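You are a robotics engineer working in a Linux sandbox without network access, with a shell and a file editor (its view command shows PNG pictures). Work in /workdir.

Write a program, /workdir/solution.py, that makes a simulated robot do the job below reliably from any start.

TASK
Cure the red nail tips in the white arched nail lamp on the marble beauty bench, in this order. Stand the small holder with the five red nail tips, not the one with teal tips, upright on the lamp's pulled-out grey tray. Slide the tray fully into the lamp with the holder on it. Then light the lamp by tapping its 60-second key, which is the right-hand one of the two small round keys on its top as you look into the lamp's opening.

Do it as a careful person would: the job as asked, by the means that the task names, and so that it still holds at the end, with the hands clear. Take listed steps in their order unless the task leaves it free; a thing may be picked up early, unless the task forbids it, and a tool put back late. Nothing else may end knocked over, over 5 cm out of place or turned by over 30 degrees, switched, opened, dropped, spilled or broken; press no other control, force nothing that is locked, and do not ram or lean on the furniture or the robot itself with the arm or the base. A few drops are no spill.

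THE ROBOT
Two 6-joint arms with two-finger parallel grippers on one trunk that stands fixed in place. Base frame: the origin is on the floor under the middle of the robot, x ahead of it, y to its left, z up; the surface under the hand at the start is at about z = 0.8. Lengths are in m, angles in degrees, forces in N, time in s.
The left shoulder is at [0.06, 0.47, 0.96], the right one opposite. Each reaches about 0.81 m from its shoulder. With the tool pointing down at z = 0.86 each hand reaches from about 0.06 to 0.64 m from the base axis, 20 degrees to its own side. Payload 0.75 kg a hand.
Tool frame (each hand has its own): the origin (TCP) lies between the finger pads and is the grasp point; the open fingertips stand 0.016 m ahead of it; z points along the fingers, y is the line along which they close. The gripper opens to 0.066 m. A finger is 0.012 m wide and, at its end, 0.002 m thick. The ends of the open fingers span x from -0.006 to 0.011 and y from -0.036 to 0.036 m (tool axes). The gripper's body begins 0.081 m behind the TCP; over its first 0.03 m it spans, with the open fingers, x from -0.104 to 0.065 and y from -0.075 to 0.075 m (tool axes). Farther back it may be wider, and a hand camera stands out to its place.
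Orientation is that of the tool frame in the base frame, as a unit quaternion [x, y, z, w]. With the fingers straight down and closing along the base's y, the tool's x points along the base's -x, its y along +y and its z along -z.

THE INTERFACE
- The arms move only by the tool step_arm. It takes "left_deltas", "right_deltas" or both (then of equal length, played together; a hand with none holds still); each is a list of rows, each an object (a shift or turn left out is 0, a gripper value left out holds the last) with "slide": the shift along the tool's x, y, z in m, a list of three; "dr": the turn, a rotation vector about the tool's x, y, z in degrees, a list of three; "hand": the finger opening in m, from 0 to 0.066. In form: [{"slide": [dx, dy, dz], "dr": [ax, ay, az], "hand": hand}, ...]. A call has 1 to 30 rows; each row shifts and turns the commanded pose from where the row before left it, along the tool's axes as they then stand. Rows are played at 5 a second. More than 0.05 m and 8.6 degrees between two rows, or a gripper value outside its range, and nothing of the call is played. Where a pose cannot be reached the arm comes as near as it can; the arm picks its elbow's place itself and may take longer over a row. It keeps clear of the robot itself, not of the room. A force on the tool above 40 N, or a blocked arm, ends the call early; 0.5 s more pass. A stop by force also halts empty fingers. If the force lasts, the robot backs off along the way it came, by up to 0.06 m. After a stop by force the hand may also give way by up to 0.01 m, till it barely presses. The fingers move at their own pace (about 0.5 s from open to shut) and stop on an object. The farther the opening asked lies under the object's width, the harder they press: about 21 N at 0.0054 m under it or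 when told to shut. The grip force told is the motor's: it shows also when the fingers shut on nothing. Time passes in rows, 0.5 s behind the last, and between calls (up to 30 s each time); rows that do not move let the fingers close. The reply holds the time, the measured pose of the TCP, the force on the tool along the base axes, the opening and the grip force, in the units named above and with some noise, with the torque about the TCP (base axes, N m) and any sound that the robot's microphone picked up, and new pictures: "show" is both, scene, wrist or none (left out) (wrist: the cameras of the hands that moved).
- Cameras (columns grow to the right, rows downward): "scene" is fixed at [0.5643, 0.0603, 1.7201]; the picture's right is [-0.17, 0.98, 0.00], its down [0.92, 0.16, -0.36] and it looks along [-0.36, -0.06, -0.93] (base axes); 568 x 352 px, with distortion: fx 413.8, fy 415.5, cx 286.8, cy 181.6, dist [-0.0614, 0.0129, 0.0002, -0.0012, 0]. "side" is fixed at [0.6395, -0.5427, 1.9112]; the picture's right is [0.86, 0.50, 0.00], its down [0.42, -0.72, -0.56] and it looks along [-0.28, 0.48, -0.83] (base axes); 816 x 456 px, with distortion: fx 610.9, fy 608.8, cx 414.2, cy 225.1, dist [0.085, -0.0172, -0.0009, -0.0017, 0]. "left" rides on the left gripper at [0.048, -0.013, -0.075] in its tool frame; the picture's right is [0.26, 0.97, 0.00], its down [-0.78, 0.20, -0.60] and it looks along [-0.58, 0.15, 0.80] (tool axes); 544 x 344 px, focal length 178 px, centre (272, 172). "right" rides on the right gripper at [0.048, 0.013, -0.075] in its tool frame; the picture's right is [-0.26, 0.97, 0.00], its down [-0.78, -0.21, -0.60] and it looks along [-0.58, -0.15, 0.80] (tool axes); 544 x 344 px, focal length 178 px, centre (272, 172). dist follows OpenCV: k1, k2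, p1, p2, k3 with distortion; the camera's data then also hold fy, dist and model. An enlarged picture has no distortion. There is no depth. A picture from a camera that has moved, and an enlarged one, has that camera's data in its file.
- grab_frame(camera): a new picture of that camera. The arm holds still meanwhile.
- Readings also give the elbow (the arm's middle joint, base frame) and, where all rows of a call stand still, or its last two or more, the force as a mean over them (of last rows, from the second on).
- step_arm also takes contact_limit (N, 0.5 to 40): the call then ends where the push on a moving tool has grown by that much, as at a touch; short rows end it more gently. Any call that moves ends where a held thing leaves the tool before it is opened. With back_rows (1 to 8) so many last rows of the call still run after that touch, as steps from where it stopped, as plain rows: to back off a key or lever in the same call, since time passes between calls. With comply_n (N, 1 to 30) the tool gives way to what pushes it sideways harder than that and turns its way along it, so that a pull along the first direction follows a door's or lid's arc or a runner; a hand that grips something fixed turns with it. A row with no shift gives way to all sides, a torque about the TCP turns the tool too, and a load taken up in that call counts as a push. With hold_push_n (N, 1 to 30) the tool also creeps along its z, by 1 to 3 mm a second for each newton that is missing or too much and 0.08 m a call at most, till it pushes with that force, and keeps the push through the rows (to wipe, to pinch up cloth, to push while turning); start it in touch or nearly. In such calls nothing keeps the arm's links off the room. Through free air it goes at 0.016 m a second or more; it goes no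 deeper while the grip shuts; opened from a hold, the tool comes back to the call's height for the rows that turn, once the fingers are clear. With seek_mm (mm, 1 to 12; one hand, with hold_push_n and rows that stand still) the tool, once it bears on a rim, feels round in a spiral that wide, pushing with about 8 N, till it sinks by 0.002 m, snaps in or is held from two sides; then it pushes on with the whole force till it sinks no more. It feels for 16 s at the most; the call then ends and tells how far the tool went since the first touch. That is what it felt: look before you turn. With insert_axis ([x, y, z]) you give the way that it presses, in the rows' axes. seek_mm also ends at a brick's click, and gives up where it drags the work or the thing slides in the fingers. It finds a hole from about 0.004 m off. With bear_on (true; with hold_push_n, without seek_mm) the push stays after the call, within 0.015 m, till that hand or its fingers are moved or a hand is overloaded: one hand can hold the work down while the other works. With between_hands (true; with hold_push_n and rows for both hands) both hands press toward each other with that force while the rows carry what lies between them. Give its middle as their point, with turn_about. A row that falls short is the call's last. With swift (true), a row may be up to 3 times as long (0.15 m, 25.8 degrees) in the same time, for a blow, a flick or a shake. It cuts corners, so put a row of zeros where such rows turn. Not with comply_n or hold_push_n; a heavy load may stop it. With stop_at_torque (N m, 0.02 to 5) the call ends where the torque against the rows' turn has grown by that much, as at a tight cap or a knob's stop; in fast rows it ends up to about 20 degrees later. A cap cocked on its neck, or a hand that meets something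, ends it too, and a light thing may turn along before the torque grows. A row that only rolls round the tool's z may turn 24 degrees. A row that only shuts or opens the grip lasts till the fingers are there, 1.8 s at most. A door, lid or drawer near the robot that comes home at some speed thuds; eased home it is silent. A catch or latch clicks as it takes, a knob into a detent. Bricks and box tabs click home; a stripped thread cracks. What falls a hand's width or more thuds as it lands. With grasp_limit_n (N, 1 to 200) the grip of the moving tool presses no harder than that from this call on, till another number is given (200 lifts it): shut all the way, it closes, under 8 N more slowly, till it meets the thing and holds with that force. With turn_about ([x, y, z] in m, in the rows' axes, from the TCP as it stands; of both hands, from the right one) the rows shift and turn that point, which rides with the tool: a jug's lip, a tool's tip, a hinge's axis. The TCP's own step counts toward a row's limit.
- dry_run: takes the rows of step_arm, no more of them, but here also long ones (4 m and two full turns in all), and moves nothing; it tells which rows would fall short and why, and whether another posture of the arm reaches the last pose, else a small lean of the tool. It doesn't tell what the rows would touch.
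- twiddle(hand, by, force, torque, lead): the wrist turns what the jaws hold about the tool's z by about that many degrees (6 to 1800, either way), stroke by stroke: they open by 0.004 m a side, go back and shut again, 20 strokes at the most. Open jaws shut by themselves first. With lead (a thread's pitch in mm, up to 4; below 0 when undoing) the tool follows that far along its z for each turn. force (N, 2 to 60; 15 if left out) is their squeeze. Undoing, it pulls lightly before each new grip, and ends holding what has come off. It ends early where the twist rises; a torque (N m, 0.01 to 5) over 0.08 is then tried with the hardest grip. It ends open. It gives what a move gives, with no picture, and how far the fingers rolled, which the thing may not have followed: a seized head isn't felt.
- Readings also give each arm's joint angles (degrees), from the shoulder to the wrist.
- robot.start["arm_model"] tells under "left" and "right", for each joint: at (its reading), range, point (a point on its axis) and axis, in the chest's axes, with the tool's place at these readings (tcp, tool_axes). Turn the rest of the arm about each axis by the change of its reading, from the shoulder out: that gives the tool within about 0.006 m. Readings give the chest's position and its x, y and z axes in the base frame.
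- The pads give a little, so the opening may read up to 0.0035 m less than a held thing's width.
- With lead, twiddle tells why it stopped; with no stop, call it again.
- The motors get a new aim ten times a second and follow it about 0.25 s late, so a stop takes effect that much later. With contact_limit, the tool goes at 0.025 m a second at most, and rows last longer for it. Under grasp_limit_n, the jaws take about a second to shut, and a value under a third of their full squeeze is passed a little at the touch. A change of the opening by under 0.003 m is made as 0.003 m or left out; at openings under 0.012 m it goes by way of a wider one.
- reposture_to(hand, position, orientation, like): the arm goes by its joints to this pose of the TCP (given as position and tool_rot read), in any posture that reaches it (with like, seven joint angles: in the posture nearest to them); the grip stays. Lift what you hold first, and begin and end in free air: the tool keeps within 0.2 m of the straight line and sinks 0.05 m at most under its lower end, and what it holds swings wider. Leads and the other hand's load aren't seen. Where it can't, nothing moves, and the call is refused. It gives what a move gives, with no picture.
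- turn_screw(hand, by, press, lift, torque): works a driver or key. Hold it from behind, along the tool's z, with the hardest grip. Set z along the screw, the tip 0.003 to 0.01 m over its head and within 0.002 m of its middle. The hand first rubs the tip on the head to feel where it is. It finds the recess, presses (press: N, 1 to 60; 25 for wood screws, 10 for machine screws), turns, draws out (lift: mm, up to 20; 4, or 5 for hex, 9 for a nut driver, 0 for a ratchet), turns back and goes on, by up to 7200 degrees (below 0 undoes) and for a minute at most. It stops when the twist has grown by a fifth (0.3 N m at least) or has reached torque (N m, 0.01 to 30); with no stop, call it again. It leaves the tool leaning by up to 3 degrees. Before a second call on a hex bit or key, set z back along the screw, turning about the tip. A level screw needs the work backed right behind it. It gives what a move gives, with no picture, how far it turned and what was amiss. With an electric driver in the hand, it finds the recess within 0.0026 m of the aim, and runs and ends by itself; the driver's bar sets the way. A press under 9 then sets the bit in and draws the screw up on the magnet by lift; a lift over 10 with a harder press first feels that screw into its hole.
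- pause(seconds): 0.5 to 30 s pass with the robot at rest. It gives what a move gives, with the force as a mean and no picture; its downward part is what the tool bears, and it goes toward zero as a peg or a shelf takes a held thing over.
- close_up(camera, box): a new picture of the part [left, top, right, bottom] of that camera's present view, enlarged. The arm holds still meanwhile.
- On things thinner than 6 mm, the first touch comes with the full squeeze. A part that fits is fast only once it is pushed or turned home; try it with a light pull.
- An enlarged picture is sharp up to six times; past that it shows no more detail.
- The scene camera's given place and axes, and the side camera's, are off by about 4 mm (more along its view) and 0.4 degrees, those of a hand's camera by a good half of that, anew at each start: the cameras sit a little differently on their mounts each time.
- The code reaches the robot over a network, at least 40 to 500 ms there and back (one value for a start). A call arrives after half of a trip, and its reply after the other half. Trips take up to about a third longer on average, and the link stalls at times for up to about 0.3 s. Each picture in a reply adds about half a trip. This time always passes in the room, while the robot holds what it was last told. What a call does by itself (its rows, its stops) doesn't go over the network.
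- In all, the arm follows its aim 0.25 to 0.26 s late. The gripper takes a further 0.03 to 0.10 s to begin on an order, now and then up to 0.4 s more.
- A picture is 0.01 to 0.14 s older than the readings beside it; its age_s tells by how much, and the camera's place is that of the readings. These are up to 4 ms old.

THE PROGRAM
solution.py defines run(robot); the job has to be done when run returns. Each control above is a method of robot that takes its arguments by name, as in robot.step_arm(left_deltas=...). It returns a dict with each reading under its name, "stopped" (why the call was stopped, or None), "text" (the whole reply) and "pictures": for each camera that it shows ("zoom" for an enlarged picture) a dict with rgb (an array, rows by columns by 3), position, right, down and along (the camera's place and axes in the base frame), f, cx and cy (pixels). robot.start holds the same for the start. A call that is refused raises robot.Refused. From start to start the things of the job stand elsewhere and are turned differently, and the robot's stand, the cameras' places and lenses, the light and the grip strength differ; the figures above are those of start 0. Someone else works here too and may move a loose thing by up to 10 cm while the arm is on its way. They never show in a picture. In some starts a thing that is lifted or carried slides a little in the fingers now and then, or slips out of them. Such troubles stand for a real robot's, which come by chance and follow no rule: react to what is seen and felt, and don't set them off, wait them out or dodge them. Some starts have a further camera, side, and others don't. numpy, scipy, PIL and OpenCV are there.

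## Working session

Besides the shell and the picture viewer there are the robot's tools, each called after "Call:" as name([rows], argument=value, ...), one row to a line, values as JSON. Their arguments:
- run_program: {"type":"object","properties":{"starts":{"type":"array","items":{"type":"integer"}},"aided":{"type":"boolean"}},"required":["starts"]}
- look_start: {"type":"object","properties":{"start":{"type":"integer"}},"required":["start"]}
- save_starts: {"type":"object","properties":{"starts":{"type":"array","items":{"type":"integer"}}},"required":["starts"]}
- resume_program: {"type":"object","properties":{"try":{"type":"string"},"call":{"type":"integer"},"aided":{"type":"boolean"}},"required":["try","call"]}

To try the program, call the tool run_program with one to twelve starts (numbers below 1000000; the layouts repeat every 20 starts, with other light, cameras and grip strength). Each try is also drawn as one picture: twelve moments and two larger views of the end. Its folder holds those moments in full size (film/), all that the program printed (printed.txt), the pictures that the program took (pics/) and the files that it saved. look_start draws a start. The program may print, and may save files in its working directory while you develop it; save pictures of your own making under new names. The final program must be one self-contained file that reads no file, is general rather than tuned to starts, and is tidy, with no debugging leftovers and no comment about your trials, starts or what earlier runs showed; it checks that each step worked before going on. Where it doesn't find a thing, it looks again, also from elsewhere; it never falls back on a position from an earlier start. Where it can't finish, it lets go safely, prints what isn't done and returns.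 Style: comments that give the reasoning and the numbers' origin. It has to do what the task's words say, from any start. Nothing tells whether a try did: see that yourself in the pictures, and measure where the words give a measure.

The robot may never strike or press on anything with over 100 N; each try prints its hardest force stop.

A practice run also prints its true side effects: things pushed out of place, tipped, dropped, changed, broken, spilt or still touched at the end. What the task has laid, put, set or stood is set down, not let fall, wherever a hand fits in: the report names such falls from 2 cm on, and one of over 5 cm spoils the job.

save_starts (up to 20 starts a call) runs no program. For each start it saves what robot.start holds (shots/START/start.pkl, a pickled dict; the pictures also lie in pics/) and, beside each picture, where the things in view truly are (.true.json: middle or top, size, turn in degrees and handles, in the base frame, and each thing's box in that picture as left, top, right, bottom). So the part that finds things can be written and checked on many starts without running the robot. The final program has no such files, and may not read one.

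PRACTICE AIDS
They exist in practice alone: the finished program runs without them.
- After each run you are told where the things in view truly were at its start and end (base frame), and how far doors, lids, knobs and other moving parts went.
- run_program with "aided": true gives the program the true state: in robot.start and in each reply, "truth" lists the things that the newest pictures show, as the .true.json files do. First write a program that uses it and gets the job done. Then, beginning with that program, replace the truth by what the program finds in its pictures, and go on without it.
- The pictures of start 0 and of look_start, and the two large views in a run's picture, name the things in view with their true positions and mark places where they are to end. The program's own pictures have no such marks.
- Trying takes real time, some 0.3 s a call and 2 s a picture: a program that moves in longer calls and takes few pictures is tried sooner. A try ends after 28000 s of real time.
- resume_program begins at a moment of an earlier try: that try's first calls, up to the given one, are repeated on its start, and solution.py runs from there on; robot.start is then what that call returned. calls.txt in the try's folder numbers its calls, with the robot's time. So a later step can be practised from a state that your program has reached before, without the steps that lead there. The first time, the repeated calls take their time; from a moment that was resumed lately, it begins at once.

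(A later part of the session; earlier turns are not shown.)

Call:
run_program(starts=[20,22,27,30,33,38])

```text
start 20: the program ran to its end; ended at 256 s after 165 calls; force stops 0; side effects: none; picture: runs/016_start20/film.png
truly, at the start (base frame, m): nail tip stand middle [0.281, 0.061, 0.812], turned -45.0 degrees; nail lamp tray inside top [0.425, -0.01, 0.809], turned -90.0 degrees; nail lamp tray middle [0.424, -0.01, 0.808], slid to 0.115 (shut 0.0, open 0.115); nail lamp sixty second button middle [0.53, -0.028, 0.901], slid to -0.0 (shut 0.0, open 0.003); nail tip stand middle [0.326, -0.07, 0.812], turned -90.0 degrees; wax pot middle [0.34, -0.29, 0.851], turned -90.0 degrees; wax warmer power switch middle [0.455, -0.25, 0.855], turned to -7.0 degrees (shut -7.0, open 7.0); nail lamp thirty second button middle [0.53, 0.008, 0.901], slid to -0.0 (shut 0.0, open 0.003); wax warmer heat dial middle [0.43, -0.32, 0.824], turned to 0.0 degrees (shut 0.0, open 90.0); ultraviolet steriliser start button middle [0.458, 0.21, 0.846], slid to -0.0 (shut 0.0, open 0.003); hair slide middle [0.29, 0.29, 0.806], turned -90.0 degrees; wax warmer middle [0.535, -0.29, 0.842], turned -90.0 degrees; face brush middle [0.36, 0.29, 0.807], turned -90.0 degrees; nail lamp middle [0.567, -0.01, 0.851], turned -90.0 degrees; ultraviolet steriliser lid middle [0.539, 0.29, 0.866], turned to -0.0 degrees (shut 0.0, open 100.0); ultraviolet steriliser middle [0.521, 0.29, 0.829], turned -90.0 degrees
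truly, at the end (base frame, m): nail tip stand middle [0.533, -0.008, 0.821], turned -75.0 degrees; nail lamp tray inside top [0.542, -0.009, 0.809], turned -90.0 degrees; nail lamp tray middle [0.541, -0.009, 0.808], slid to 0.0 (shut 0.0, open 0.115); nail lamp sixty second button middle [0.531, -0.026, 0.901], slid to -0.0 (shut 0.0, open 0.003); wax pot middle [0.34, -0.29, 0.851], turned -90.0 degrees; hair slide middle [0.29, 0.29, 0.806], turned -90.0 degrees; face brush middle [0.36, 0.29, 0.807], turned -90.0 degrees; wax warmer heat dial middle [0.43, -0.32, 0.824], turned to 0.0 degrees (shut 0.0, open 90.0); heated roller middle [0.33, -0.56, 0.833], turned -90.0 degrees; wax warmer power switch middle [0.455, -0.25, 0.855], turned to -7.0 degrees (shut -7.0, open 7.0); cosmetics fridge door middle [0.405, 0.609, 0.94], turned to 0.0 degrees (shut 0.0, open 110.0); ultraviolet steriliser start button middle [0.458, 0.21, 0.846], slid to -0.0 (shut 0.0, open 0.003); gel eye mask middle [0.3, 0.59, 0.806], turned -90.0 degrees; ultraviolet steriliser middle [0.521, 0.29, 0.829], turned -90.0 degrees; ultraviolet steriliser lid middle [0.539, 0.29, 0.866], turned to -0.0 degrees (shut 0.0, open 100.0); nail tip stand middle [0.326, -0.07, 0.812], turned -90.0 degrees
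truly, parts that move: nail lamp tray slides from 0 (shut) to 115 (open) mm: 115 at the start, -0 to 115 on the way, 0 at the end; nail lamp sixty second button slides from 0 (shut) to 3 (open) mm: -0 at the start, -0 to 2.3 on the way, -0 at the end; wax warmer power switch turns from -7 (shut) to 7 (open) degrees: -7 at the start, -7 to -7 on the way, -7 at the end; nail lamp thirty second button slides from 0 (shut) to 3 (open) mm: -0 at the start, -0 to -0 on the way, -0 at the end; wax warmer heat dial turns from 0 (shut) to 90 (open) degrees: 0 at the start, 0 to 0 on the way, 0 at the end; ultraviolet steriliser start button slides from 0 (shut) to 3 (open) mm: -0 at the start, -0 to -0 on the way, -0 at the end; ultraviolet steriliser lid turns from 0 (shut) to 100 (open) degrees: -0 at the start, -0 to -0 on the way, -0 at the end; cosmetics fridge door turns from 0 (shut) to 110 (open) degrees: 0 at the start, 0 to 0 on the way, 0 at the end
Looking again: DROPPED.
SOUND 156 heard: click

start 22: the program ran to its end; ended at 236 s after 165 calls; force stops 0; side effects: none; picture: runs/016_start22/film.png
truly, at the start (base frame, m): nail tip stand middle [0.397, 0.092, 0.812], turned -5.0 degrees; nail lamp tray inside top [0.425, -0.01, 0.809], turned -90.0 degrees; nail lamp tray middle [0.424, -0.01, 0.808], slid to 0.115 (shut 0.0, open 0.115); nail lamp sixty second button middle [0.53, -0.028, 0.901], slid to -0.0 (shut 0.0, open 0.003); ultraviolet steriliser start button middle [0.458, 0.21, 0.846], slid to -0.0 (shut 0.0, open 0.003); nail tip stand middle [0.29, 0.061, 0.812], turned -90.0 degrees; hair slide middle [0.29, 0.29, 0.806], turned -90.0 degrees; face brush middle [0.36, 0.29, 0.807], turned -90.0 degrees; nail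 lamp thirty second button middle [0.53, 0.008, 0.901], slid to -0.0 (shut 0.0, open 0.003); wax pot middle [0.34, -0.29, 0.851], turned -90.0 degrees; wax warmer power switch middle [0.455, -0.25, 0.855], turned to -7.0 degrees (shut -7.0, open 7.0); ultraviolet steriliser lid middle [0.539, 0.29, 0.866], turned to -0.0 degrees (shut 0.0, open 100.0); ultraviolet steriliser middle [0.521, 0.29, 0.829], turned -90.0 degrees; wax warmer heat dial middle [0.43, -0.32, 0.824], turned to 0.0 degrees (shut 0.0, open 90.0); nail lamp middle [0.567, -0.01, 0.851], turned -90.0 degrees; wax warmer middle [0.535, -0.29, 0.842], turned -90.0 degrees
truly, at the end (base frame, m): nail tip stand middle [0.535, -0.009, 0.821], turned -77.0 degrees; nail lamp tray inside top [0.544, -0.01, 0.809], turned -92.0 degrees; nail lamp tray middle [0.543, -0.01, 0.808], slid to 0.0 (shut 0.0, open 0.115); nail lamp sixty second button middle [0.533, -0.028, 0.901], slid to -0.0 (shut 0.0, open 0.003); cosmetics fridge power switch middle [0.415, 0.54, 1.097], turned to 7.0 degrees (shut -7.0, open 7.0); wax pot middle [0.34, -0.29, 0.851], turned -90.0 degrees; hair slide middle [0.29, 0.29, 0.806], turned -90.0 degrees; face brush middle [0.36, 0.29, 0.807], turned -90.0 degrees; wax warmer heat dial middle [0.43, -0.32, 0.824], turned to 0.0 degrees (shut 0.0, open 90.0); heated roller middle [0.33, -0.56, 0.833], turned -90.0 degrees; wax warmer power switch middle [0.455, -0.25, 0.855], turned to -7.0 degrees (shut -7.0, open 7.0); cosmetics fridge door middle [0.405, 0.609, 0.94], turned to 0.0 degrees (shut 0.0, open 110.0); ultraviolet steriliser start button middle [0.458, 0.21, 0.846], slid to -0.0 (shut 0.0, open 0.003); gel eye mask middle [0.3, 0.59, 0.806], turned -90.0 degrees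; ultraviolet steriliser middle [0.521, 0.29, 0.829], turned -90.0 degrees; ultraviolet steriliser lid middle [0.539, 0.29, 0.866], turned to -0.0 degrees (shut 0.0, open 100.0)
truly, parts that move: nail lamp tray slides from 0 (shut) to 115 (open) mm: 115 at the start, -0 to 115 on the way, 0 at the end; nail lamp sixty second button slides from 0 (shut) to 3 (open) mm: -0 at the start, -0 to 2.3 on the way, -0 at the end; ultraviolet steriliser start button slides from 0 (shut) to 3 (open) mm: -0 at the start, -0 to -0 on the way, -0 at the end; nail lamp thirty second button slides from 0 (shut) to 3 (open) mm: -0 at the start, -0 to -0 on the way, -0 at the end; wax warmer power switch turns from -7 (shut) to 7 (open) degrees: -7 at the start, -7 to -7 on the way, -7 at the end; ultraviolet steriliser lid turns from 0 (shut) to 100 (open) degrees: -0 at the start, -0 to -0 on the way, -0 at the end; wax warmer heat dial turns from 0 (shut) to 90 (open) degrees: 0 at the start, 0 to 0 on the way, 0 at the end; cosmetics fridge power switch turns from -7 (shut) to 7 (open) degrees: 7 at the start, 7 to 7 on the way, 7 at the end
Looking again: DROPPED.
SOUND 156 heard: click

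start 27: the program ran to its end; ended at 198 s after 161 calls; force stops 0; side effects: none; picture: runs/016_start27/film.png
truly, at the start (base frame, m): nail tip stand middle [0.306, 0.07, 0.812], turned 162.0 degrees; nail lamp tray inside top [0.425, -0.01, 0.809], turned -90.0 degrees; nail lamp tray middle [0.424, -0.01, 0.808], slid to 0.115 (shut 0.0, open 0.115); nail lamp sixty second button middle [0.53, -0.028, 0.901], slid to -0.0 (shut 0.0, open 0.003); nail tip stand middle [0.29, -0.152, 0.812], turned -90.0 degrees; wax warmer power switch middle [0.455, -0.25, 0.855], turned to -7.0 degrees (shut -7.0, open 7.0); wax pot middle [0.34, -0.29, 0.851], turned -90.0 degrees; nail lamp thirty second button middle [0.53, 0.008, 0.901], slid to -0.0 (shut 0.0, open 0.003); wax warmer heat dial middle [0.429, -0.32, 0.824], turned to 0.0 degrees (shut 0.0, open 90.0); ultraviolet steriliser start button middle [0.458, 0.21, 0.846], slid to -0.0 (shut 0.0, open 0.003); nail lamp middle [0.567, -0.01, 0.851], turned -90.0 degrees; wax warmer middle [0.535, -0.29, 0.842], turned -90.0 degrees; hair slide middle [0.29, 0.29, 0.806], turned -90.0 degrees; face brush middle [0.36, 0.29, 0.807], turned -90.0 degrees; ultraviolet steriliser lid middle [0.539, 0.29, 0.866], turned to -0.0 degrees (shut 0.0, open 100.0); ultraviolet steriliser middle [0.521, 0.29, 0.829], turned -90.0 degrees
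truly, at the end (base frame, m): nail tip stand middle [0.533, -0.006, 0.821], turned 105.0 degrees; nail lamp tray inside top [0.542, -0.008, 0.809], turned -90.0 degrees; nail lamp tray middle [0.542, -0.008, 0.808], slid to 0.0 (shut 0.0, open 0.115); nail lamp sixty second button middle [0.532, -0.026, 0.901], slid to -0.0 (shut 0.0, open 0.003); wax pot middle [0.34, -0.29, 0.851], turned -90.0 degrees; hair slide middle [0.29, 0.29, 0.806], turned -90.0 degrees; face brush middle [0.36, 0.29, 0.807], turned -90.0 degrees; wax warmer heat dial middle [0.429, -0.32, 0.824], turned to 0.0 degrees (shut 0.0, open 90.0); heated roller middle [0.33, -0.56, 0.833], turned -90.0 degrees; wax warmer power switch middle [0.455, -0.25, 0.855], turned to -7.0 degrees (shut -7.0, open 7.0); nail tip stand middle [0.29, -0.152, 0.812], turned -90.0 degrees; cosmetics fridge door middle [0.405, 0.609, 0.94], turned to 0.0 degrees (shut 0.0, open 110.0); ultraviolet steriliser start button middle [0.458, 0.21, 0.846], slid to -0.0 (shut 0.0, open 0.003); gel eye mask middle [0.3, 0.59, 0.806], turned -90.0 degrees; ultraviolet steriliser middle [0.521, 0.29, 0.829], turned -90.0 degrees; ultraviolet steriliser lid middle [0.539, 0.29, 0.866], turned to -0.0 degrees (shut 0.0, open 100.0)
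truly, parts that move: nail lamp tray slides from 0 (shut) to 115 (open) mm: 115 at the start, -0 to 115 on the way, 0 at the end; nail lamp sixty second button slides from 0 (shut) to 3 (open) mm: -0 at the start, -0 to 3 on the way, -0 at the end; wax warmer power switch turns from -7 (shut) to 7 (open) degrees: -7 at the start, -7 to -7 on the way, -7 at the end; nail lamp thirty second button slides from 0 (shut) to 3 (open) mm: -0 at the start, -0 to -0 on the way, -0 at the end; wax warmer heat dial turns from 0 (shut) to 90 (open) degrees: 0 at the start, 0 to 0 on the way, 0 at the end; ultraviolet steriliser start button slides from 0 (shut) to 3 (open) mm: -0 at the start, -0 to -0 on the way, -0 at the end; ultraviolet steriliser lid turns from 0 (shut) to 100 (open) degrees: -0 at the start, -0 to -0 on the way, -0 at the end; cosmetics fridge door turns from 0 (shut) to 110 (open) degrees: 0 at the start, 0 to 0 on the way, 0 at the end
Looking again: DROPPED.
SOUND 153 heard: click

start 30: the program ran to its end; ended at 292 s after 214 calls; force stops 0; side effects: none; picture: runs/016_start30/film.png
truly, at the start (base frame, m): nail tip stand middle [0.289, 0.043, 0.812], turned -10.0 degrees; nail lamp tray inside top [0.425, -0.01, 0.809], turned -90.0 degrees; nail lamp tray middle [0.424, -0.01, 0.808], slid to 0.115 (shut 0.0, open 0.115); nail lamp sixty second button middle [0.53, -0.028, 0.901], slid to -0.0 (shut 0.0, open 0.003); ultraviolet steriliser start button middle [0.458, 0.21, 0.846], slid to -0.0 (shut 0.0, open 0.003); nail lamp thirty second button middle [0.53, 0.008, 0.901], slid to -0.0 (shut 0.0, open 0.003); nail tip stand middle [0.238, -0.07, 0.812], turned -90.0 degrees; face brush middle [0.36, 0.29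, 0.807], turned -90.0 degrees; hair slide middle [0.29, 0.29, 0.806], turned -90.0 degrees; wax pot middle [0.34, -0.29, 0.851], turned -90.0 degrees; ultraviolet steriliser lid middle [0.539, 0.29, 0.866], turned to -0.0 degrees (shut 0.0, open 100.0); wax warmer power switch middle [0.455, -0.25, 0.855], turned to -7.0 degrees (shut -7.0, open 7.0); ultraviolet steriliser middle [0.521, 0.29, 0.829], turned -90.0 degrees; nail lamp middle [0.567, -0.01, 0.851], turned -90.0 degrees; wax warmer heat dial middle [0.43, -0.32, 0.824], turned to 0.0 degrees (shut 0.0, open 90.0); wax warmer middle [0.535, -0.29, 0.842], turned -90.0 degrees
truly, at the end (base frame, m): nail tip stand middle [0.532, -0.009, 0.821], turned -77.0 degrees; nail lamp tray inside top [0.541, -0.01, 0.809], turned -92.0 degrees; nail lamp tray middle [0.54, -0.01, 0.808], slid to 0.0 (shut 0.0, open 0.115); nail lamp sixty second button middle [0.53, -0.028, 0.901], slid to -0.0 (shut 0.0, open 0.003); wax pot middle [0.34, -0.29, 0.851], turned -90.0 degrees; hair slide middle [0.29, 0.29, 0.806], turned -90.0 degrees; face brush middle [0.36, 0.29, 0.807], turned -90.0 degrees; wax warmer heat dial middle [0.43, -0.32, 0.824], turned to 0.0 degrees (shut 0.0, open 90.0); wax warmer power switch middle [0.455, -0.25, 0.855], turned to -7.0 degrees (shut -7.0, open 7.0); heated roller middle [0.33, -0.56, 0.833], turned -90.0 degrees; cosmetics fridge door middle [0.405, 0.609, 0.94], turned to 0.0 degrees (shut 0.0, open 110.0); ultraviolet steriliser start button middle [0.458, 0.21, 0.846], slid to -0.0 (shut 0.0, open 0.003); gel eye mask middle [0.3, 0.59, 0.806], turned -90.0 degrees; nail tip stand middle [0.238, -0.07, 0.812], turned -90.0 degrees; ultraviolet steriliser middle [0.521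, 0.29, 0.829], turned -90.0 degrees; ultraviolet steriliser lid middle [0.539, 0.29, 0.866], turned to -0.0 degrees (shut 0.0, open 100.0)
truly, parts that move: nail lamp tray slides from 0 (shut) to 115 (open) mm: 115 at the start, -0 to 115 on the way, 0 at the end; nail lamp sixty second button slides from 0 (shut) to 3 (open) mm: -0 at the start, -0 to 2.2 on the way, -0 at the end; ultraviolet steriliser start button slides from 0 (shut) to 3 (open) mm: -0 at the start, -0 to -0 on the way, -0 at the end; nail lamp thirty second button slides from 0 (shut) to 3 (open) mm: -0 at the start, -0 to -0 on the way, -0 at the end; ultraviolet steriliser lid turns from 0 (shut) to 100 (open) degrees: -0 at the start, -0 to -0 on the way, -0 at the end; wax warmer power switch turns from -7 (shut) to 7 (open) degrees: -7 at the start, -7 to -7 on the way, -7 at the end; wax warmer heat dial turns from 0 (shut) to 90 (open) degrees: 0 at the start, 0 to 0 on the way, 0 at the end; cosmetics fridge door turns from 0 (shut) to 110 (open) degrees: 0 at the start, 0 to 0 on the way, 0 at the end
Looking again: DROPPED.
Looking again: the left arm was stopped (stopped in row 3 (left hand): the held thing left the tool; the commanded pose is now the measured one).
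Looking again: the left arm was stopped (stopped in row 3 (left hand): the held thing left the tool; the commanded pose is now the measured one).
SOUND 206 heard: click

start 33: the program ran to its end; ended at 176 s after 137 calls; force stops 0; side effects: none; picture: runs/016_start33/film.png
truly, at the start (base frame, m): nail tip stand middle [0.266, -0.044, 0.812], turned -31.0 degrees; nail lamp tray inside top [0.425, -0.01, 0.809], turned -90.0 degrees; nail lamp tray middle [0.424, -0.01, 0.808], slid to 0.115 (shut 0.0, open 0.115); nail lamp sixty second button middle [0.53, -0.028, 0.901], slid to -0.0 (shut 0.0, open 0.003); wax warmer power switch middle [0.455, -0.25, 0.855], turned to -7.0 degrees (shut -7.0, open 7.0); wax pot middle [0.34, -0.29, 0.851], turned -90.0 degrees; wax warmer heat dial middle [0.429, -0.32, 0.824], turned to 0.0 degrees (shut 0.0, open 90.0); nail tip stand middle [0.29, -0.155, 0.812], turned -90.0 degrees; wax warmer middle [0.535, -0.29, 0.842], turned -90.0 degrees; ultraviolet steriliser start button middle [0.458, 0.21, 0.846], slid to -0.0 (shut 0.0, open 0.003); nail lamp thirty second button middle [0.53, 0.008, 0.901], slid to -0.0 (shut 0.0, open 0.003); hair slide middle [0.29, 0.29, 0.806], turned -90.0 degrees; face brush middle [0.36, 0.29, 0.807], turned -90.0 degrees; nail lamp middle [0.567, -0.01, 0.851], turned -90.0 degrees; ultraviolet steriliser lid middle [0.539, 0.29, 0.866], turned to -0.0 degrees (shut 0.0, open 100.0); heated roller middle [0.55, -0.5, 0.873], turned -90.0 degrees
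truly, at the end (base frame, m): nail tip stand middle [0.535, -0.031, 0.821], turned 25.0 degrees; nail lamp tray inside top [0.542, -0.009, 0.809], turned -90.0 degrees; nail lamp tray middle [0.541, -0.009, 0.808], slid to 0.0 (shut 0.0, open 0.115); nail lamp sixty second button middle [0.532, -0.027, 0.901], slid to -0.0 (shut 0.0, open 0.003); cosmetics fridge power switch middle [0.415, 0.54, 1.097], turned to 7.0 degrees (shut -7.0, open 7.0); wax pot middle [0.34, -0.29, 0.851], turned -90.0 degrees; hair slide middle [0.29, 0.29, 0.806], turned -90.0 degrees; face brush middle [0.36, 0.29, 0.807], turned -90.0 degrees; wax warmer heat dial middle [0.429, -0.32, 0.824], turned to 0.0 degrees (shut 0.0, open 90.0); nail tip stand middle [0.29, -0.155, 0.812], turned -90.0 degrees; wax warmer power switch middle [0.455, -0.25, 0.855], turned to -7.0 degrees (shut -7.0, open 7.0); cosmetics fridge door middle [0.405, 0.609, 0.94], turned to 0.0 degrees (shut 0.0, open 110.0); heated roller middle [0.33, -0.56, 0.833], turned -90.0 degrees; gel eye mask middle [0.3, 0.59, 0.806], turned -90.0 degrees; ultraviolet steriliser start button middle [0.458, 0.21, 0.846], slid to -0.0 (shut 0.0, open 0.003); ultraviolet steriliser middle [0.521, 0.29, 0.829], turned -90.0 degrees
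truly, parts that move: nail lamp tray slides from 0 (shut) to 115 (open) mm: 115 at the start, -0 to 115 on the way, 0 at the end; nail lamp sixty second button slides from 0 (shut) to 3 (open) mm: -0 at the start, -0 to 3 on the way, -0 at the end; wax warmer power switch turns from -7 (shut) to 7 (open) degrees: -7 at the start, -7 to -7 on the way, -7 at the end; wax warmer heat dial turns from 0 (shut) to 90 (open) degrees: 0 at the start, 0 to 0 on the way, 0 at the end; ultraviolet steriliser start button slides from 0 (shut) to 3 (open) mm: -0 at the start, -0 to -0 on the way, -0 at the end; nail lamp thirty second button slides from 0 (shut) to 3 (open) mm: -0 at the start, -0 to -0 on the way, -0 at the end; ultraviolet steriliser lid turns from 0 (shut) to 100 (open) degrees: -0 at the start, -0 to -0 on the way, -0 at the end; cosmetics fridge power switch turns from -7 (shut) to 7 (open) degrees: 7 at the start, 7 to 7 on the way, 7 at the end
Looking again: DROPPED.
Looking again: the holder is not where it was.
SOUND 94 heard: thud
SOUND 129 heard: click

start 38: the program ran to its end; ended at 216 s after 154 calls; force stops 0; side effects: none; picture: runs/016_start38/film.png
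truly, at the start (base frame, m): nail tip stand middle [0.256, 0.107, 0.812], turned 21.0 degrees; nail lamp tray inside top [0.425, -0.06, 0.809], turned -90.0 degrees; nail lamp tray middle [0.424, -0.06, 0.808], slid to 0.115 (shut 0.0, open 0.115); nail lamp sixty second button middle [0.53, -0.078, 0.901], slid to -0.0 (shut 0.0, open 0.003); nail tip stand middle [0.29, -0.038, 0.812], turned -90.0 degrees; nail lamp thirty second button middle [0.53, -0.042, 0.901], slid to -0.0 (shut 0.0, open 0.003); wax warmer power switch middle [0.455, -0.3, 0.855], turned to -7.0 degrees (shut -7.0, open 7.0); wax pot middle [0.34, -0.34, 0.851], turned -90.0 degrees; hair slide middle [0.29, 0.24, 0.806], turned -90.0 degrees; nail lamp middle [0.567, -0.06, 0.851], turned -90.0 degrees; ultraviolet steriliser start button middle [0.458, 0.16, 0.846], slid to -0.0 (shut 0.0, open 0.003); wax warmer heat dial middle [0.429, -0.37, 0.824], turned to 0.0 degrees (shut 0.0, open 90.0); face brush middle [0.36, 0.24, 0.807], turned -90.0 degrees; wax warmer middle [0.535, -0.34, 0.842], turned -90.0 degrees; ultraviolet steriliser lid middle [0.539, 0.24, 0.866], turned to -0.0 degrees (shut 0.0, open 100.0); cosmetics fridge power switch middle [0.415, 0.49, 1.097], turned to 7.0 degrees (shut -7.0, open 7.0)
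truly, at the end (base frame, m): nail tip stand middle [0.534, -0.053, 0.821], turned -75.0 degrees; nail lamp tray inside top [0.541, -0.058, 0.809], turned -90.0 degrees; nail lamp tray middle [0.541, -0.058, 0.808], slid to 0.0 (shut 0.0, open 0.115); nail lamp sixty second button middle [0.531, -0.076, 0.901], slid to -0.0 (shut 0.0, open 0.003); cosmetics fridge power switch middle [0.415, 0.49, 1.097], turned to 7.0 degrees (shut -7.0, open 7.0); wax pot middle [0.34, -0.34, 0.851], turned -90.0 degrees; hair slide middle [0.29, 0.24, 0.806], turned -90.0 degrees; cosmetics fridge door middle [0.405, 0.559, 0.94], turned to 0.0 degrees (shut 0.0, open 110.0); face brush middle [0.36, 0.24, 0.807], turned -90.0 degrees; wax warmer power switch middle [0.455, -0.3, 0.855], turned to -7.0 degrees (shut -7.0, open 7.0); wax warmer heat dial middle [0.429, -0.37, 0.824], turned to 0.0 degrees (shut 0.0, open 90.0); heated roller middle [0.33, -0.61, 0.833], turned -90.0 degrees; ultraviolet steriliser start button middle [0.458, 0.16, 0.846], slid to -0.0 (shut 0.0, open 0.003); wax warmer middle [0.535, -0.34, 0.842], turned -90.0 degrees; ultraviolet steriliser middle [0.521, 0.24, 0.829], turned -90.0 degrees; ultraviolet steriliser lid middle [0.539, 0.24, 0.866], turned to -0.0 degrees (shut 0.0, open 100.0)
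truly, parts that move: nail lamp tray slides from 0 (shut) to 115 (open) mm: 115 at the start, -0 to 115 on the way, 0 at the end; nail lamp sixty second button slides from 0 (shut) to 3 (open) mm: -0 at the start, -0 to 2.4 on the way, -0 at the end; nail lamp thirty second button slides from 0 (shut) to 3 (open) mm: -0 at the start, -0 to -0 on the way, -0 at the end; wax warmer power switch turns from -7 (shut) to 7 (open) degrees: -7 at the start, -7 to -7 on the way, -7 at the end; ultraviolet steriliser start button slides from 0 (shut) to 3 (open) mm: -0 at the start, -0 to -0 on the way, -0 at the end; wax warmer heat dial turns from 0 (shut) to 90 (open) degrees: 0 at the start, 0 to 0 on the way, 0 at the end; ultraviolet steriliser lid turns from 0 (shut) to 100 (open) degrees: -0 at the start, -0 to -0 on the way, -0 at the end; cosmetics fridge power switch turns from -7 (shut) to 7 (open) degrees: 7 at the start, 7 to 7 on the way, 7 at the end
Looking again: DROPPED.
SOUND 146 heard: click
```

```bash
cd /workdir && ls runs | tail -8 && grep -nE '^(SURVEY|PUSH|PLAN|Look|LOAD|CLOSE|LIGHT|SOUND|  count)' runs/016_start30/debug.txt | cut -c1-220
```

```text
015_start27
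015_start30
016_start20
016_start22
016_start27
016_start30
016_start33
016_start38
7:SURVEY t 1.9 3.6 slide -0.9 lamp [532.5 -11.5 800. ] 0.3 red [290.8  40.7 800. ] -10.1 teal [240.4 -72.7 800. ] -89.4
8:PLAN 1.49 left tilt 28 [-4.2  0.  20.2] 0.05 goal -75
29:Looking again: DROPPED.
38:SURVEY t 49.3 3.6 slide -0.8 lamp [532.5 -11.5 800. ] 0.3 red [351.9  15.4 820. ] -39.0 LEAN [14.6  8.2] teal [240.4 -72.7 800. ] -89.4
39:PLAN 1.83 left tilt 20 [-14.   0.  20.] 0.05 goal -75
56:Looking again: the left arm was stopped (stopped in row 3 (left hand): the held thing left the tool; the commanded pose is now the measured one).
65:SURVEY t 83.4 3.6 slide -0.8 lamp [532.5 -11.5 800. ] 0.3 red [347.4  15.4 819. ] -36.9 LEAN [14.5  6.1] teal [240.2 -72.8 800. ] -89.4
66:PLAN 1.65 left tilt 20 [-14.   0.  20.] 0.05 goal -75
80:Looking again: the left arm was stopped (stopped in row 3 (left hand): the held thing left the tool; the commanded pose is now the measured one).
89:SURVEY t 114.6 3.6 slide -0.6 lamp [532.5 -11.5 800. ] 0.3 red [344.3  19.7 818. ] -40.5 LEAN [13.7  6.4] teal [240.4 -72.7 800. ] -89.4
90:PLAN 1.74 left tilt 20 [-14.   0.  20.] 0.05 goal -75
118:LOAD_TRAY t 153.0 3.6 slide -0.6 lamp [532.5 -11.5 800. ] 0.3 red [338.   20.8 813.9] -41.1 LEAN [12.9  7.7] teal [240.4 -72.7 800. ] -89.4
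126:SURVEY t 157.0 3.6 slide -0.6 lamp [532.5 -11.5 800. ] 0.4 red [419.1 -11.6 809. ] -74.6 teal [240.2 -72.8 800. ] -89.4
127:PUSHPLAN 1.98 left 0.024 [28. 42.] hold tilt 46
174:CLOSE_TRAY t 234.9 236.8 slide 112.3 lamp [531.6 -11.9 800.8] 0.6 red [419.1 -11.6 809. ] -74.6 teal [240.2 -72.8 800. ] -89.4
189:SURVEY t 240.9 244.4 slide 114.9 lamp [532.9 -11.5 800. ] -1.2 teal [240.2 -72.8 800. ] -89.4
196:  countdown False 0 [-0.2 -0.1 -1.1 -1.5  1.8  0. ]
204:SOUND 206 heard: click
209:  countdown True 721 [-0.2 -0.1  0.5  0.2 -0.4  0. ]
210:LIGHT_LAMP t 240.9 285.4 slide 114.9 lamp [532.1 -10.9 801. ] -1.2 teal [240.2 -72.8 800. ] -89.4
```

```bash
cd /workdir && grep -nE '^(SURVEY|PUSH|PLAN|Look|LOAD|CLOSE|LIGHT|SOUND|  count|    push)' runs/016_start33/debug.txt | cut -c1-220
```

```text
7:SURVEY t 1.8 3.3 slide 0.2 lamp [527.7 -19.6 800. ] -0.1 red [264.  -52.6 800. ] -31.4 teal [ 287.5 -163.5  800. ] -90.3
8:PLAN 1.49 right tilt 28 [-4.2  0.  20.2] 0.05 goal 75
29:Looking again: DROPPED.
38:SURVEY t 1.8 45.5 slide 0.3 lamp [527.6 -19.5 800. ] -0.1 red [363.5 -36.  822. ] 28.0 LEAN [-10.1   1.9] teal [ 287.5 -163.5  800. ] -90.2
39:PLAN 2.3 right tilt 20 [-14.   0.  20.] 0.05 goal 75
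46:Looking again: the holder is not where it was.
54:SURVEY t 1.8 63.2 slide 0.4 lamp [527.6 -19.5 800. ] -0.1 red [415.4 -41.4 809. ] 24.8 teal [ 287.5 -163.5  800. ] -90.2
55:PUSHPLAN 1.94 left 0.024 [28. 42.] hold tilt 39
82:    push 6.4 dragged [ 0.1 -0.  -0. ] [1.3, 0.9, 29.0]
84:    push 23.2 dragged [ 0.1 -0.   0.1] [0.3, -1.4, 28.1]
86:    push 41.4 dragged [ 0.1 -0.   0.1] [0.7, -1.3, 28.1]
88:    push 57.2 dragged [ 0.1 -0.1  0. ] [0.0, -0.5, 28.3]
90:    push 75.2 dragged [ 0.1 -0.1  0. ] [-0.4, -1.2, 27.5]
92:    push 93.9 dragged [ 0.1 -0.1  0. ] [-2.1, -2.0, 27.4]
94:    push 107.3 dragged [ 0.1 -0.1  0. ] [-1.2, -0.6, 28.0]
95:SOUND 94 heard: thud
97:    push 117.7 dragged [ 0.3 -0.2 -0. ] [-2.4, -0.9, 26.9]
100:CLOSE_TRAY t 127.1 128.8 slide 115.0 lamp [527.4 -19.8 800.2] 0.0 red [415.4 -41.4 809. ] 24.8 teal [ 287.5 -163.5  800. ] -90.2
113:SURVEY t 132.7 136.1 slide 114.9 lamp [529.4 -18.1 800. ] 0.1 teal [ 287.5 -163.5  800. ] -90.2
120:  countdown False 0 [ 0.1 -0.4 -0.9 -1.1  1.4  0. ]
127:SOUND 129 heard: click
132:  countdown True 493 [-0.2 -0.3  0.5  0.6 -1.   0.5]
133:LIGHT_LAMP t 132.7 170.9 slide 114.9 lamp [529.9 -17.9 799.4] -0.0 teal [ 287.5 -163.5  800. ] -90.2
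```

```bash
cd /workdir && sed -n 38,118p runs/016_start30/debug.txt | cut -c1-200; echo; sed -n 78,100p runs/016_start33/debug.txt | cut -c1-200
```

```text
SURVEY t 49.3 3.6 slide -0.8 lamp [532.5 -11.5 800. ] 0.3 red [351.9  15.4 820. ] -39.0 LEAN [14.6  8.2] teal [240.4 -72.7 800. ] -89.4
PLAN 1.83 left tilt 20 [-14.   0.  20.] 0.05 goal -75
    mv c44 l t62.3 to [296.8  44.1 889.4] miss [ 0.9  0.6 -1. ] F [-0.3, -3.4, 5.6] el 106 wr 40 gap 0.0499 
    mv c45 l t63.4 to [307.4  39.1 873.2] miss [ 1.   0.7 -1.6] F [-5.0, 11.2, 2.1] el 105 wr 37 gap 0.0499 
  fit#21 c46 red seen 1.00 match 1.00 [-5.2 -4.2 -2.4] [ 0.2  0.4 -0.8]
    mv c47 l t64.9 to [314.2  33.1 850.5] miss [-0.1 -0.2 -0.1] F [-5.9, 11.6, 3.9] el 104 wr 36 gap 0.0499 
  fit#22 c48 red seen 1.00 match 1.00 [-0.7 -0.2  0.1] [0.4 0.2 0.2]
    mv c49 l t66.2 to [317.6  31.1 843.9] miss [ 0.1 -0.2  0.3] F [-7.0, 11.7, 3.1] el 103 wr 35 gap 0.0499 
    mv c50 l t67.9 to [329.2  25.8 826. ] miss [0.3 0.3 0.8] F [-6.1, 12.4, 3.6] el 101 wr 34 gap 0.0499 
  fit#23 c51 red seen 1.00 match 0.94 [-0.4  0.6 -0.1] [ 0.6 -0.2  0.1]
    mv c52 l t69.7 to [333.9  24.3 818.4] miss [-0.2  0.9 -0.7] F [-4.1, 8.3, 4.5] el 100 wr 33 gap 0.0499 
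    mv c53 l t70.6 to [335.5  23.6 816. ] miss [0.5 0.2 1.2] F [-5.3, 13.3, 2.9] el 100 wr 33 gap 0.0499 
    mv c54 l t71.5 to [335.5  23.6 816. ] miss [-0.9 -0.3  1.3] F [1.1, -6.3, -8.7] el 100 wr 33 gap 0.0499 
    mv c55 l t72.4 to [335.5  23.6 816. ] miss [-1.7  0.8 -2.2] F [3.9, -7.0, -7.5] el 100 wr 33 gap 0.0499 
    mv c56 l t73.3 to [335.5  23.6 816. ] miss [-0.1  0.9 -1.7] F [5.6, -12.9, -6.9] el 100 wr 33 gap 0.0499 
  fit#24 c58 red seen 0.94 match 0.88 [ 0.2  0.1 -0.3] [ 0.2 -0.5  0.6]
  fit#25 c58 red seen 0.94 match 0.88 [ 0.2  0.1 -0.4] [ 0.2 -0.5  0.6]
    mv c59 l t77.1 to [335.6  22.2 842.7] miss [ 0.7  2.9 -0.5] F [1.0, -1.7, 1.8] el 99 wr 36 gap 0.0 stopped in row 3 (left hand): the held thing left the tool; the commanded pose is now the measure
Looking again: the left arm was stopped (stopped in row 3 (left hand): the held thing left the tool; the commanded pose is now the measured one).
    mv c62 l t81.6 to [335.   19.3 975. ] miss [ -0.    1.  -11.5] F [2.3, -3.4, -1.4] el 88 wr 53 gap 0.0 
  fit#26 c65 pink seen 1.00 match 1.00 [1.6 0.9 2.9] [ 0.1 -0.7  0.3]
  fit#27 c66 pink seen 1.00 match 0.65 [-0.7 -0.6  0. ] [-0.   0.  -0.1]
  fit#28 c68 teal seen 1.00 match 0.60 [-1.2  0.4  2.1] [0.5 1.5 0.7]
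  fit#29 c68 teal seen 1.00 match 1.00 [ 0.8 -3.6  5.3] [-2.7 -1.2  0.5]
  fit#30 c70 red seen 1.00 match 0.65 [-3.5  1.  -3.8] [-0.3  9.1  4.4]
  fit#31 c70 red seen 1.00 match 0.98 [ 4.3 -2.2 -0.8] [ 3.8 -9.9  5. ]
  fit#32 c70 red seen 1.00 match 1.00 [ 9.6  5.3 23.5] [ 3.1 -4.6  0.8]
SURVEY t 83.4 3.6 slide -0.8 lamp [532.5 -11.5 800. ] 0.3 red [347.4  15.4 819. ] -36.9 LEAN [14.5  6.1] teal [240.2 -72.8 800. ] -89.4
PLAN 1.65 left tilt 20 [-14.   0.  20.] 0.05 goal -75
    mv c72 l t96.2 to [293.3  44.5 888.9] miss [-0.4  1.5 -1.4] F [0.6, -2.1, 7.0] el 106 wr 39 gap 0.0496 
    mv c73 l t97.3 to [303.6  39.3 872.6] miss [ 0.2  0.1 -0.5] F [-4.5, 11.8, 3.6] el 106 wr 36 gap 0.0496 
  fit#33 c74 red seen 1.00 match 1.00 [-5.3 -4.1 -2.3] [ 0.2  0.5 -0.8]
    mv c75 l t98.9 to [310.1  33.  850.1] miss [ 0.3 -0.6  0.2] F [-4.5, 12.5, 2.0] el 104 wr 35 gap 0.0496 
  fit#34 c76 red seen 1.00 match 0.99 [-0.5  0.4 -0.3] [ 0.3 -0.   0.2]
    mv c77 l t100.2 to [313.9  31.4 843.2] miss [ 0.6  0.  -0.6] F [-5.4, 11.8, 2.7] el 104 wr 35 gap 0.0496 
    mv c78 l t101.8 to [325.2  25.9 825.1] miss [ 0.  -1.2 -0.8] F [-6.2, 11.5, 4.7] el 102 wr 33 gap 0.0496 
  fit#35 c79 red seen 1.00 match 0.95 [-0.6  0.1  0.1] [ 0.4 -0.1 -0.1]
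    mv c80 l t103.6 to [329.4  24.1 817.7] miss [-0.2  1.5  0.3] F [-5.7, 10.1, 4.4] el 101 wr 32 gap 0.0496 
    mv c81 l t104.4 to [331.   23.4 815.2] miss [ 0.3  0.1 -0.6] F [-4.2, 9.5, 3.4] el 101 wr 32 gap 0.0496 
  fit#36 c83 red seen 0.93 match 0.88 [ 0.   0.5 -0.4] [ 0.3 -0.4  0.1]
  fit#37 c83 red seen 0.93 match 0.88 [ 0.1  0.5 -0.4] [ 0.3 -0.4  0.1]
    mv c84 l t108.3 to [331.6  22.7 841.8] miss [-0.1 -1.8 -1.8] F [1.3, -2.5, 1.4] el 100 wr 35 gap 0.0 stopped in row 3 (left hand): the held thing left the tool; the commanded pose is now the measu
Looking again: the left arm was stopped (stopped in row 3 (left hand): the held thing left the tool; the commanded pose is now the measured one).
    mv c87 l t112.8 to [331.7  24.5 974.9] miss [ -1.2  -0.9 -11.4] F [-1.0, 4.9, -4.9] el 89 wr 52 gap 0.0 
  fit#38 c90 pink seen 1.00 match 1.00 [1.5 0.8 2.9] [ 0.1 -0.7  0.3]
  fit#39 c91 pink seen 1.00 match 0.66 [-0.6 -0.6  0. ] [-0.   0.  -0.1]
  fit#40 c93 teal seen 1.00 match 0.59 [-1.2  0.4  2.1] [ 0.6  1.6 -5.3]
  fit#41 c93 teal seen 1.00 match 1.00 [ 0.5 -3.7  5.2] [-3.2 -1.2 -5.5]
  fit#42 c95 red seen 1.00 match 0.65 [-2.3  1.3 -3.5] [0.  7.9 0.7]
  fit#43 c95 red seen 1.00 match 0.98 [ 3.1 -2.5 -0.4] [ 3.5 -8.9  1.3]
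  fit#44 c95 red seen 1.00 match 1.00 [ 9.2  5.6 23.6] [ 3.3 -4.8  0.8]
SURVEY t 114.6 3.6 slide -0.6 lamp [532.5 -11.5 800. ] 0.3 red [344.3  19.7 818. ] -40.5 LEAN [13.7  6.4] teal [240.4 -72.7 800. ] -89.4
PLAN 1.74 left tilt 20 [-14.   0.  20.] 0.05 goal -75
    mv c97 l t128.3 to [292.7  51.1 888.8] miss [-0.9  2.1 -0.3] F [1.1, -1.9, 6.0] el 108 wr 37 gap 0.0499 
    mv c98 l t129.2 to [302.5  45.6 872.3] miss [ 0.6  1.  -1.2] F [-4.7, 10.7, 2.7] el 107 wr 35 gap 0.0499 
  fit#45 c99 red seen 1.00 match 1.00 [-5.1 -4.2 -2.1] [ 0.1  0.7 -0.9]
    mv c100 l t130.7 to [308.5  39.  850.1] miss [-1.  -0.5 -0.1] F [-6.0, 11.3, 3.7] el 106 wr 32 gap 0.0499 
  fit#46 c101 red seen 1.00 match 1.00 [-0.6  0.3 -0.2] [0.4 0.1 0.1]
    mv c102 l t131.9 to [312.   37.1 843.3] miss [ 0.4 -0.7  0.2] F [-5.0, 12.9, 3.5] el 106 wr 32 gap 0.0499 
    mv c103 l t133.6 to [322.7  31.2 824.9] miss [ 0.8  1.7 -1.4] F [-5.0, 10.8, 4.3] el 104 wr 30 gap 0.0499 
  fit#47 c104 red seen 1.00 match 0.97 [-0.6  0.3 -0.1] [ 0.6 -0.1  0. ]
    mv c105 l t135.4 to [326.8  29.4 817.2] miss [-0.3  0.5 -1.5] F [-4.5, 11.0, 3.9] el 103 wr 30 gap 0.0499 
    mv c106 l t136.5 to [328.3  28.6 814.7] miss [ 0.4 -0.4  1.9] F [-5.4, 11.1, 5.5] el 103 wr 30 gap 0.0499 
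    mv c107 l t137.4 to [328.3  28.6 814.7] miss [0.5 1.1 0.3] F [-1.1, 1.7, -9.4] el 102 wr 30 gap 0.0499 
  fit#48 c109 red seen 0.93 match 0.92 [ 0.4 -0.   0. ] [ 0.2 -0.1  1.4]
  fit#49 c109 red seen 0.93 match 0.92 [ 0.5 -0.   0. ] [ 0.2 -0.1  1.4]
    mv c110 l t140.6 to [328.9  26.9 841.9] miss [ 0.  -0.6  2.1] F [0.2, -0.6, -8.8] el 101 wr 33 gap 0.031 
  fit#50 c111 red seen 0.93 match 0.89 [ 0.2  0.2 -0.1] [ 0.3 -0.   0.2]
  fit#51 c111 red seen 0.93 match 0.89 [ 0.2  0.2 -0.1] [ 0.3 -0.1  0.2]
    mv c112 l t143.4 to [412.1   2.5 844.7] miss [-0.4 -3.4  2.9] F [-13.1, 15.5, -0.8] el 70 wr 53 gap 0.031 
  fit#52 c113 red seen 0.93 match 0.96 [-0.8 -0.3  0.3] [-0.2  0.5 -0.3]
  fit#53 c113 red seen 0.93 match 0.96 [-0.9 -0.3  0.3] [-0.2  0.5 -0.3]
    mv c114 l t145.2 to [412.6   1.8 827.3] miss [-0.9 -0.3  3.2] F [3.4, -2.3, 4.9] el 70 wr 51 gap 0.031 
  fit#54 c115 red seen 0.93 match 0.94 [-0.3 -0.1  0.2] [-0.2  0.2 -0.1]
  fit#55 c115 red seen 0.93 match 0.94 [-0.3 -0.1  0.2] [-0.2  0.2 -0.1]
    mv c116 l t146.8 to [412.7   1.5 817.1] miss [ 0.1  0.2 -1.1] F [2.3, -2.7, 4.8] el 71 wr 50 gap 0.031 
  fit#56 c117 red seen 0.93 match 0.93 [-0.  -0.1  0. ] [-0.2  0.  -0. ]
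  fit#57 c117 red seen 0.93 match 0.93 [-0.  -0.1  0. ] [-0.2  0.  -0. ]
    mv c118 l t148.8 to [412.8   1.5 810.1] miss [-0.2  0.6 -2.8] F [6.0, -6.1, 8.1] el 72 wr 48 gap 0.031 
    mv c120 l t153.0 to [408.6  17.9 859.9] miss [-0.7 -1.4 -2.3] F [12.0, -16.1, -3.9] el 75 wr 52 gap 0.048 
LOAD_TRAY t 153.0 3.6 slide -0.6 lamp [532.5 -11.5 800. ] 0.3 red [338.   20.8 813.9] -41.1 LEAN [12.9  7.7] teal [240.4 -72.7 800. ] -89.4

    mv c84 l t109.2 to [344.6   4.1 835.6] miss [ 1.   0.7 -2.4] F [1.2, -3.5, 6.2] el 88 wr 44 gap 0.0 
    mv c85 l t111.0 to [344.6   4.1 811.6] miss [0.9 0.5 0.8] F [2.3, -4.1, 5.5] el 90 wr 41 gap 0.0 
    mv c86 l t112.1 to [344.6   4.1 805.6] miss [ 0.9 -0.2  0.6] F [0.5, -2.8, 5.4] el 90 wr 40 gap 0.0 
    mv c87 l t113.7 to [362.7   4.1 805.8] miss [4.  3.2 0.4] F [-11.1, 13.1, 4.8] el 88 wr 39 gap 0.0 
    push 6.4 dragged [ 0.1 -0.  -0. ] [1.3, 0.9, 29.0]
    mv c88 l t115.3 to [376.8   4.1 805.9] miss [ 1.1  2.5 -1.2] F [-9.2, 12.4, 4.5] el 88 wr 38 gap 0.0 
    push 23.2 dragged [ 0.1 -0.   0.1] [0.3, -1.4, 28.1]
    mv c89 l t116.9 to [393.7   4.2 806. ] miss [-0.1  0.9  0.2] F [-6.0, 3.8, 4.9] el 87 wr 36 gap 0.0 
    push 41.4 dragged [ 0.1 -0.   0.1] [0.7, -1.3, 28.1]
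    mv c90 l t118.5 to [412.    4.2 806.2] miss [ 2.1 -1.   1.5] F [-11.9, 13.3, 4.2] el 86 wr 36 gap 0.0 
    push 57.2 dragged [ 0.1 -0.1  0. ] [0.0, -0.5, 28.3]
    mv c91 l t120.1 to [427.9   4.2 806.3] miss [ 0.  -0.2  0.8] F [-13.1, 13.9, 3.9] el 85 wr 34 gap 0.0 
    push 75.2 dragged [ 0.1 -0.1  0. ] [-0.4, -1.2, 27.5]
    mv c92 l t121.7 to [446.    4.2 806.4] miss [-0.7  0.7 -1.6] F [-10.0, 8.6, 5.0] el 84 wr 33 gap 0.0 
    push 93.9 dragged [ 0.1 -0.1  0. ] [-2.1, -2.0, 27.4]
    mv c93 l t123.1 to [460.    4.2 806.5] miss [-0.2 -0.2  1.2] F [-12.7, 12.9, 4.6] el 82 wr 32 gap 0.0 
    push 107.3 dragged [ 0.1 -0.1  0. ] [-1.2, -0.6, 28.0]
SOUND 94 heard: thud
    mv c94 l t126.1 to [472.    4.2 806.6] miss [ 1.4 -0.1 -0.2] F [-13.5, 11.5, 4.2] el 81 wr 31 gap 0.0 
    push 117.7 dragged [ 0.3 -0.2 -0. ] [-2.4, -0.9, 26.9]
    mv c95 l t127.1 to [451.7  11.3 839. ] miss [-0.7 -0.6  0.6] F [10.1, -13.1, -7.9] el 86 wr 33 gap 0.0 
    mv c96 r t128.8 to [565.6 -62.9 930.6] miss [-0.5  0.6  0.4] F [1.1, 1.4, -8.6] el 58 wr 48 gap 0.0 
CLOSE_TRAY t 127.1 128.8 slide 115.0 lamp [527.4 -19.8 800.2] 0.0 red [415.4 -41.4 809. ] 24.8 teal [ 287.5 -163.5  800. ] -90.2
```

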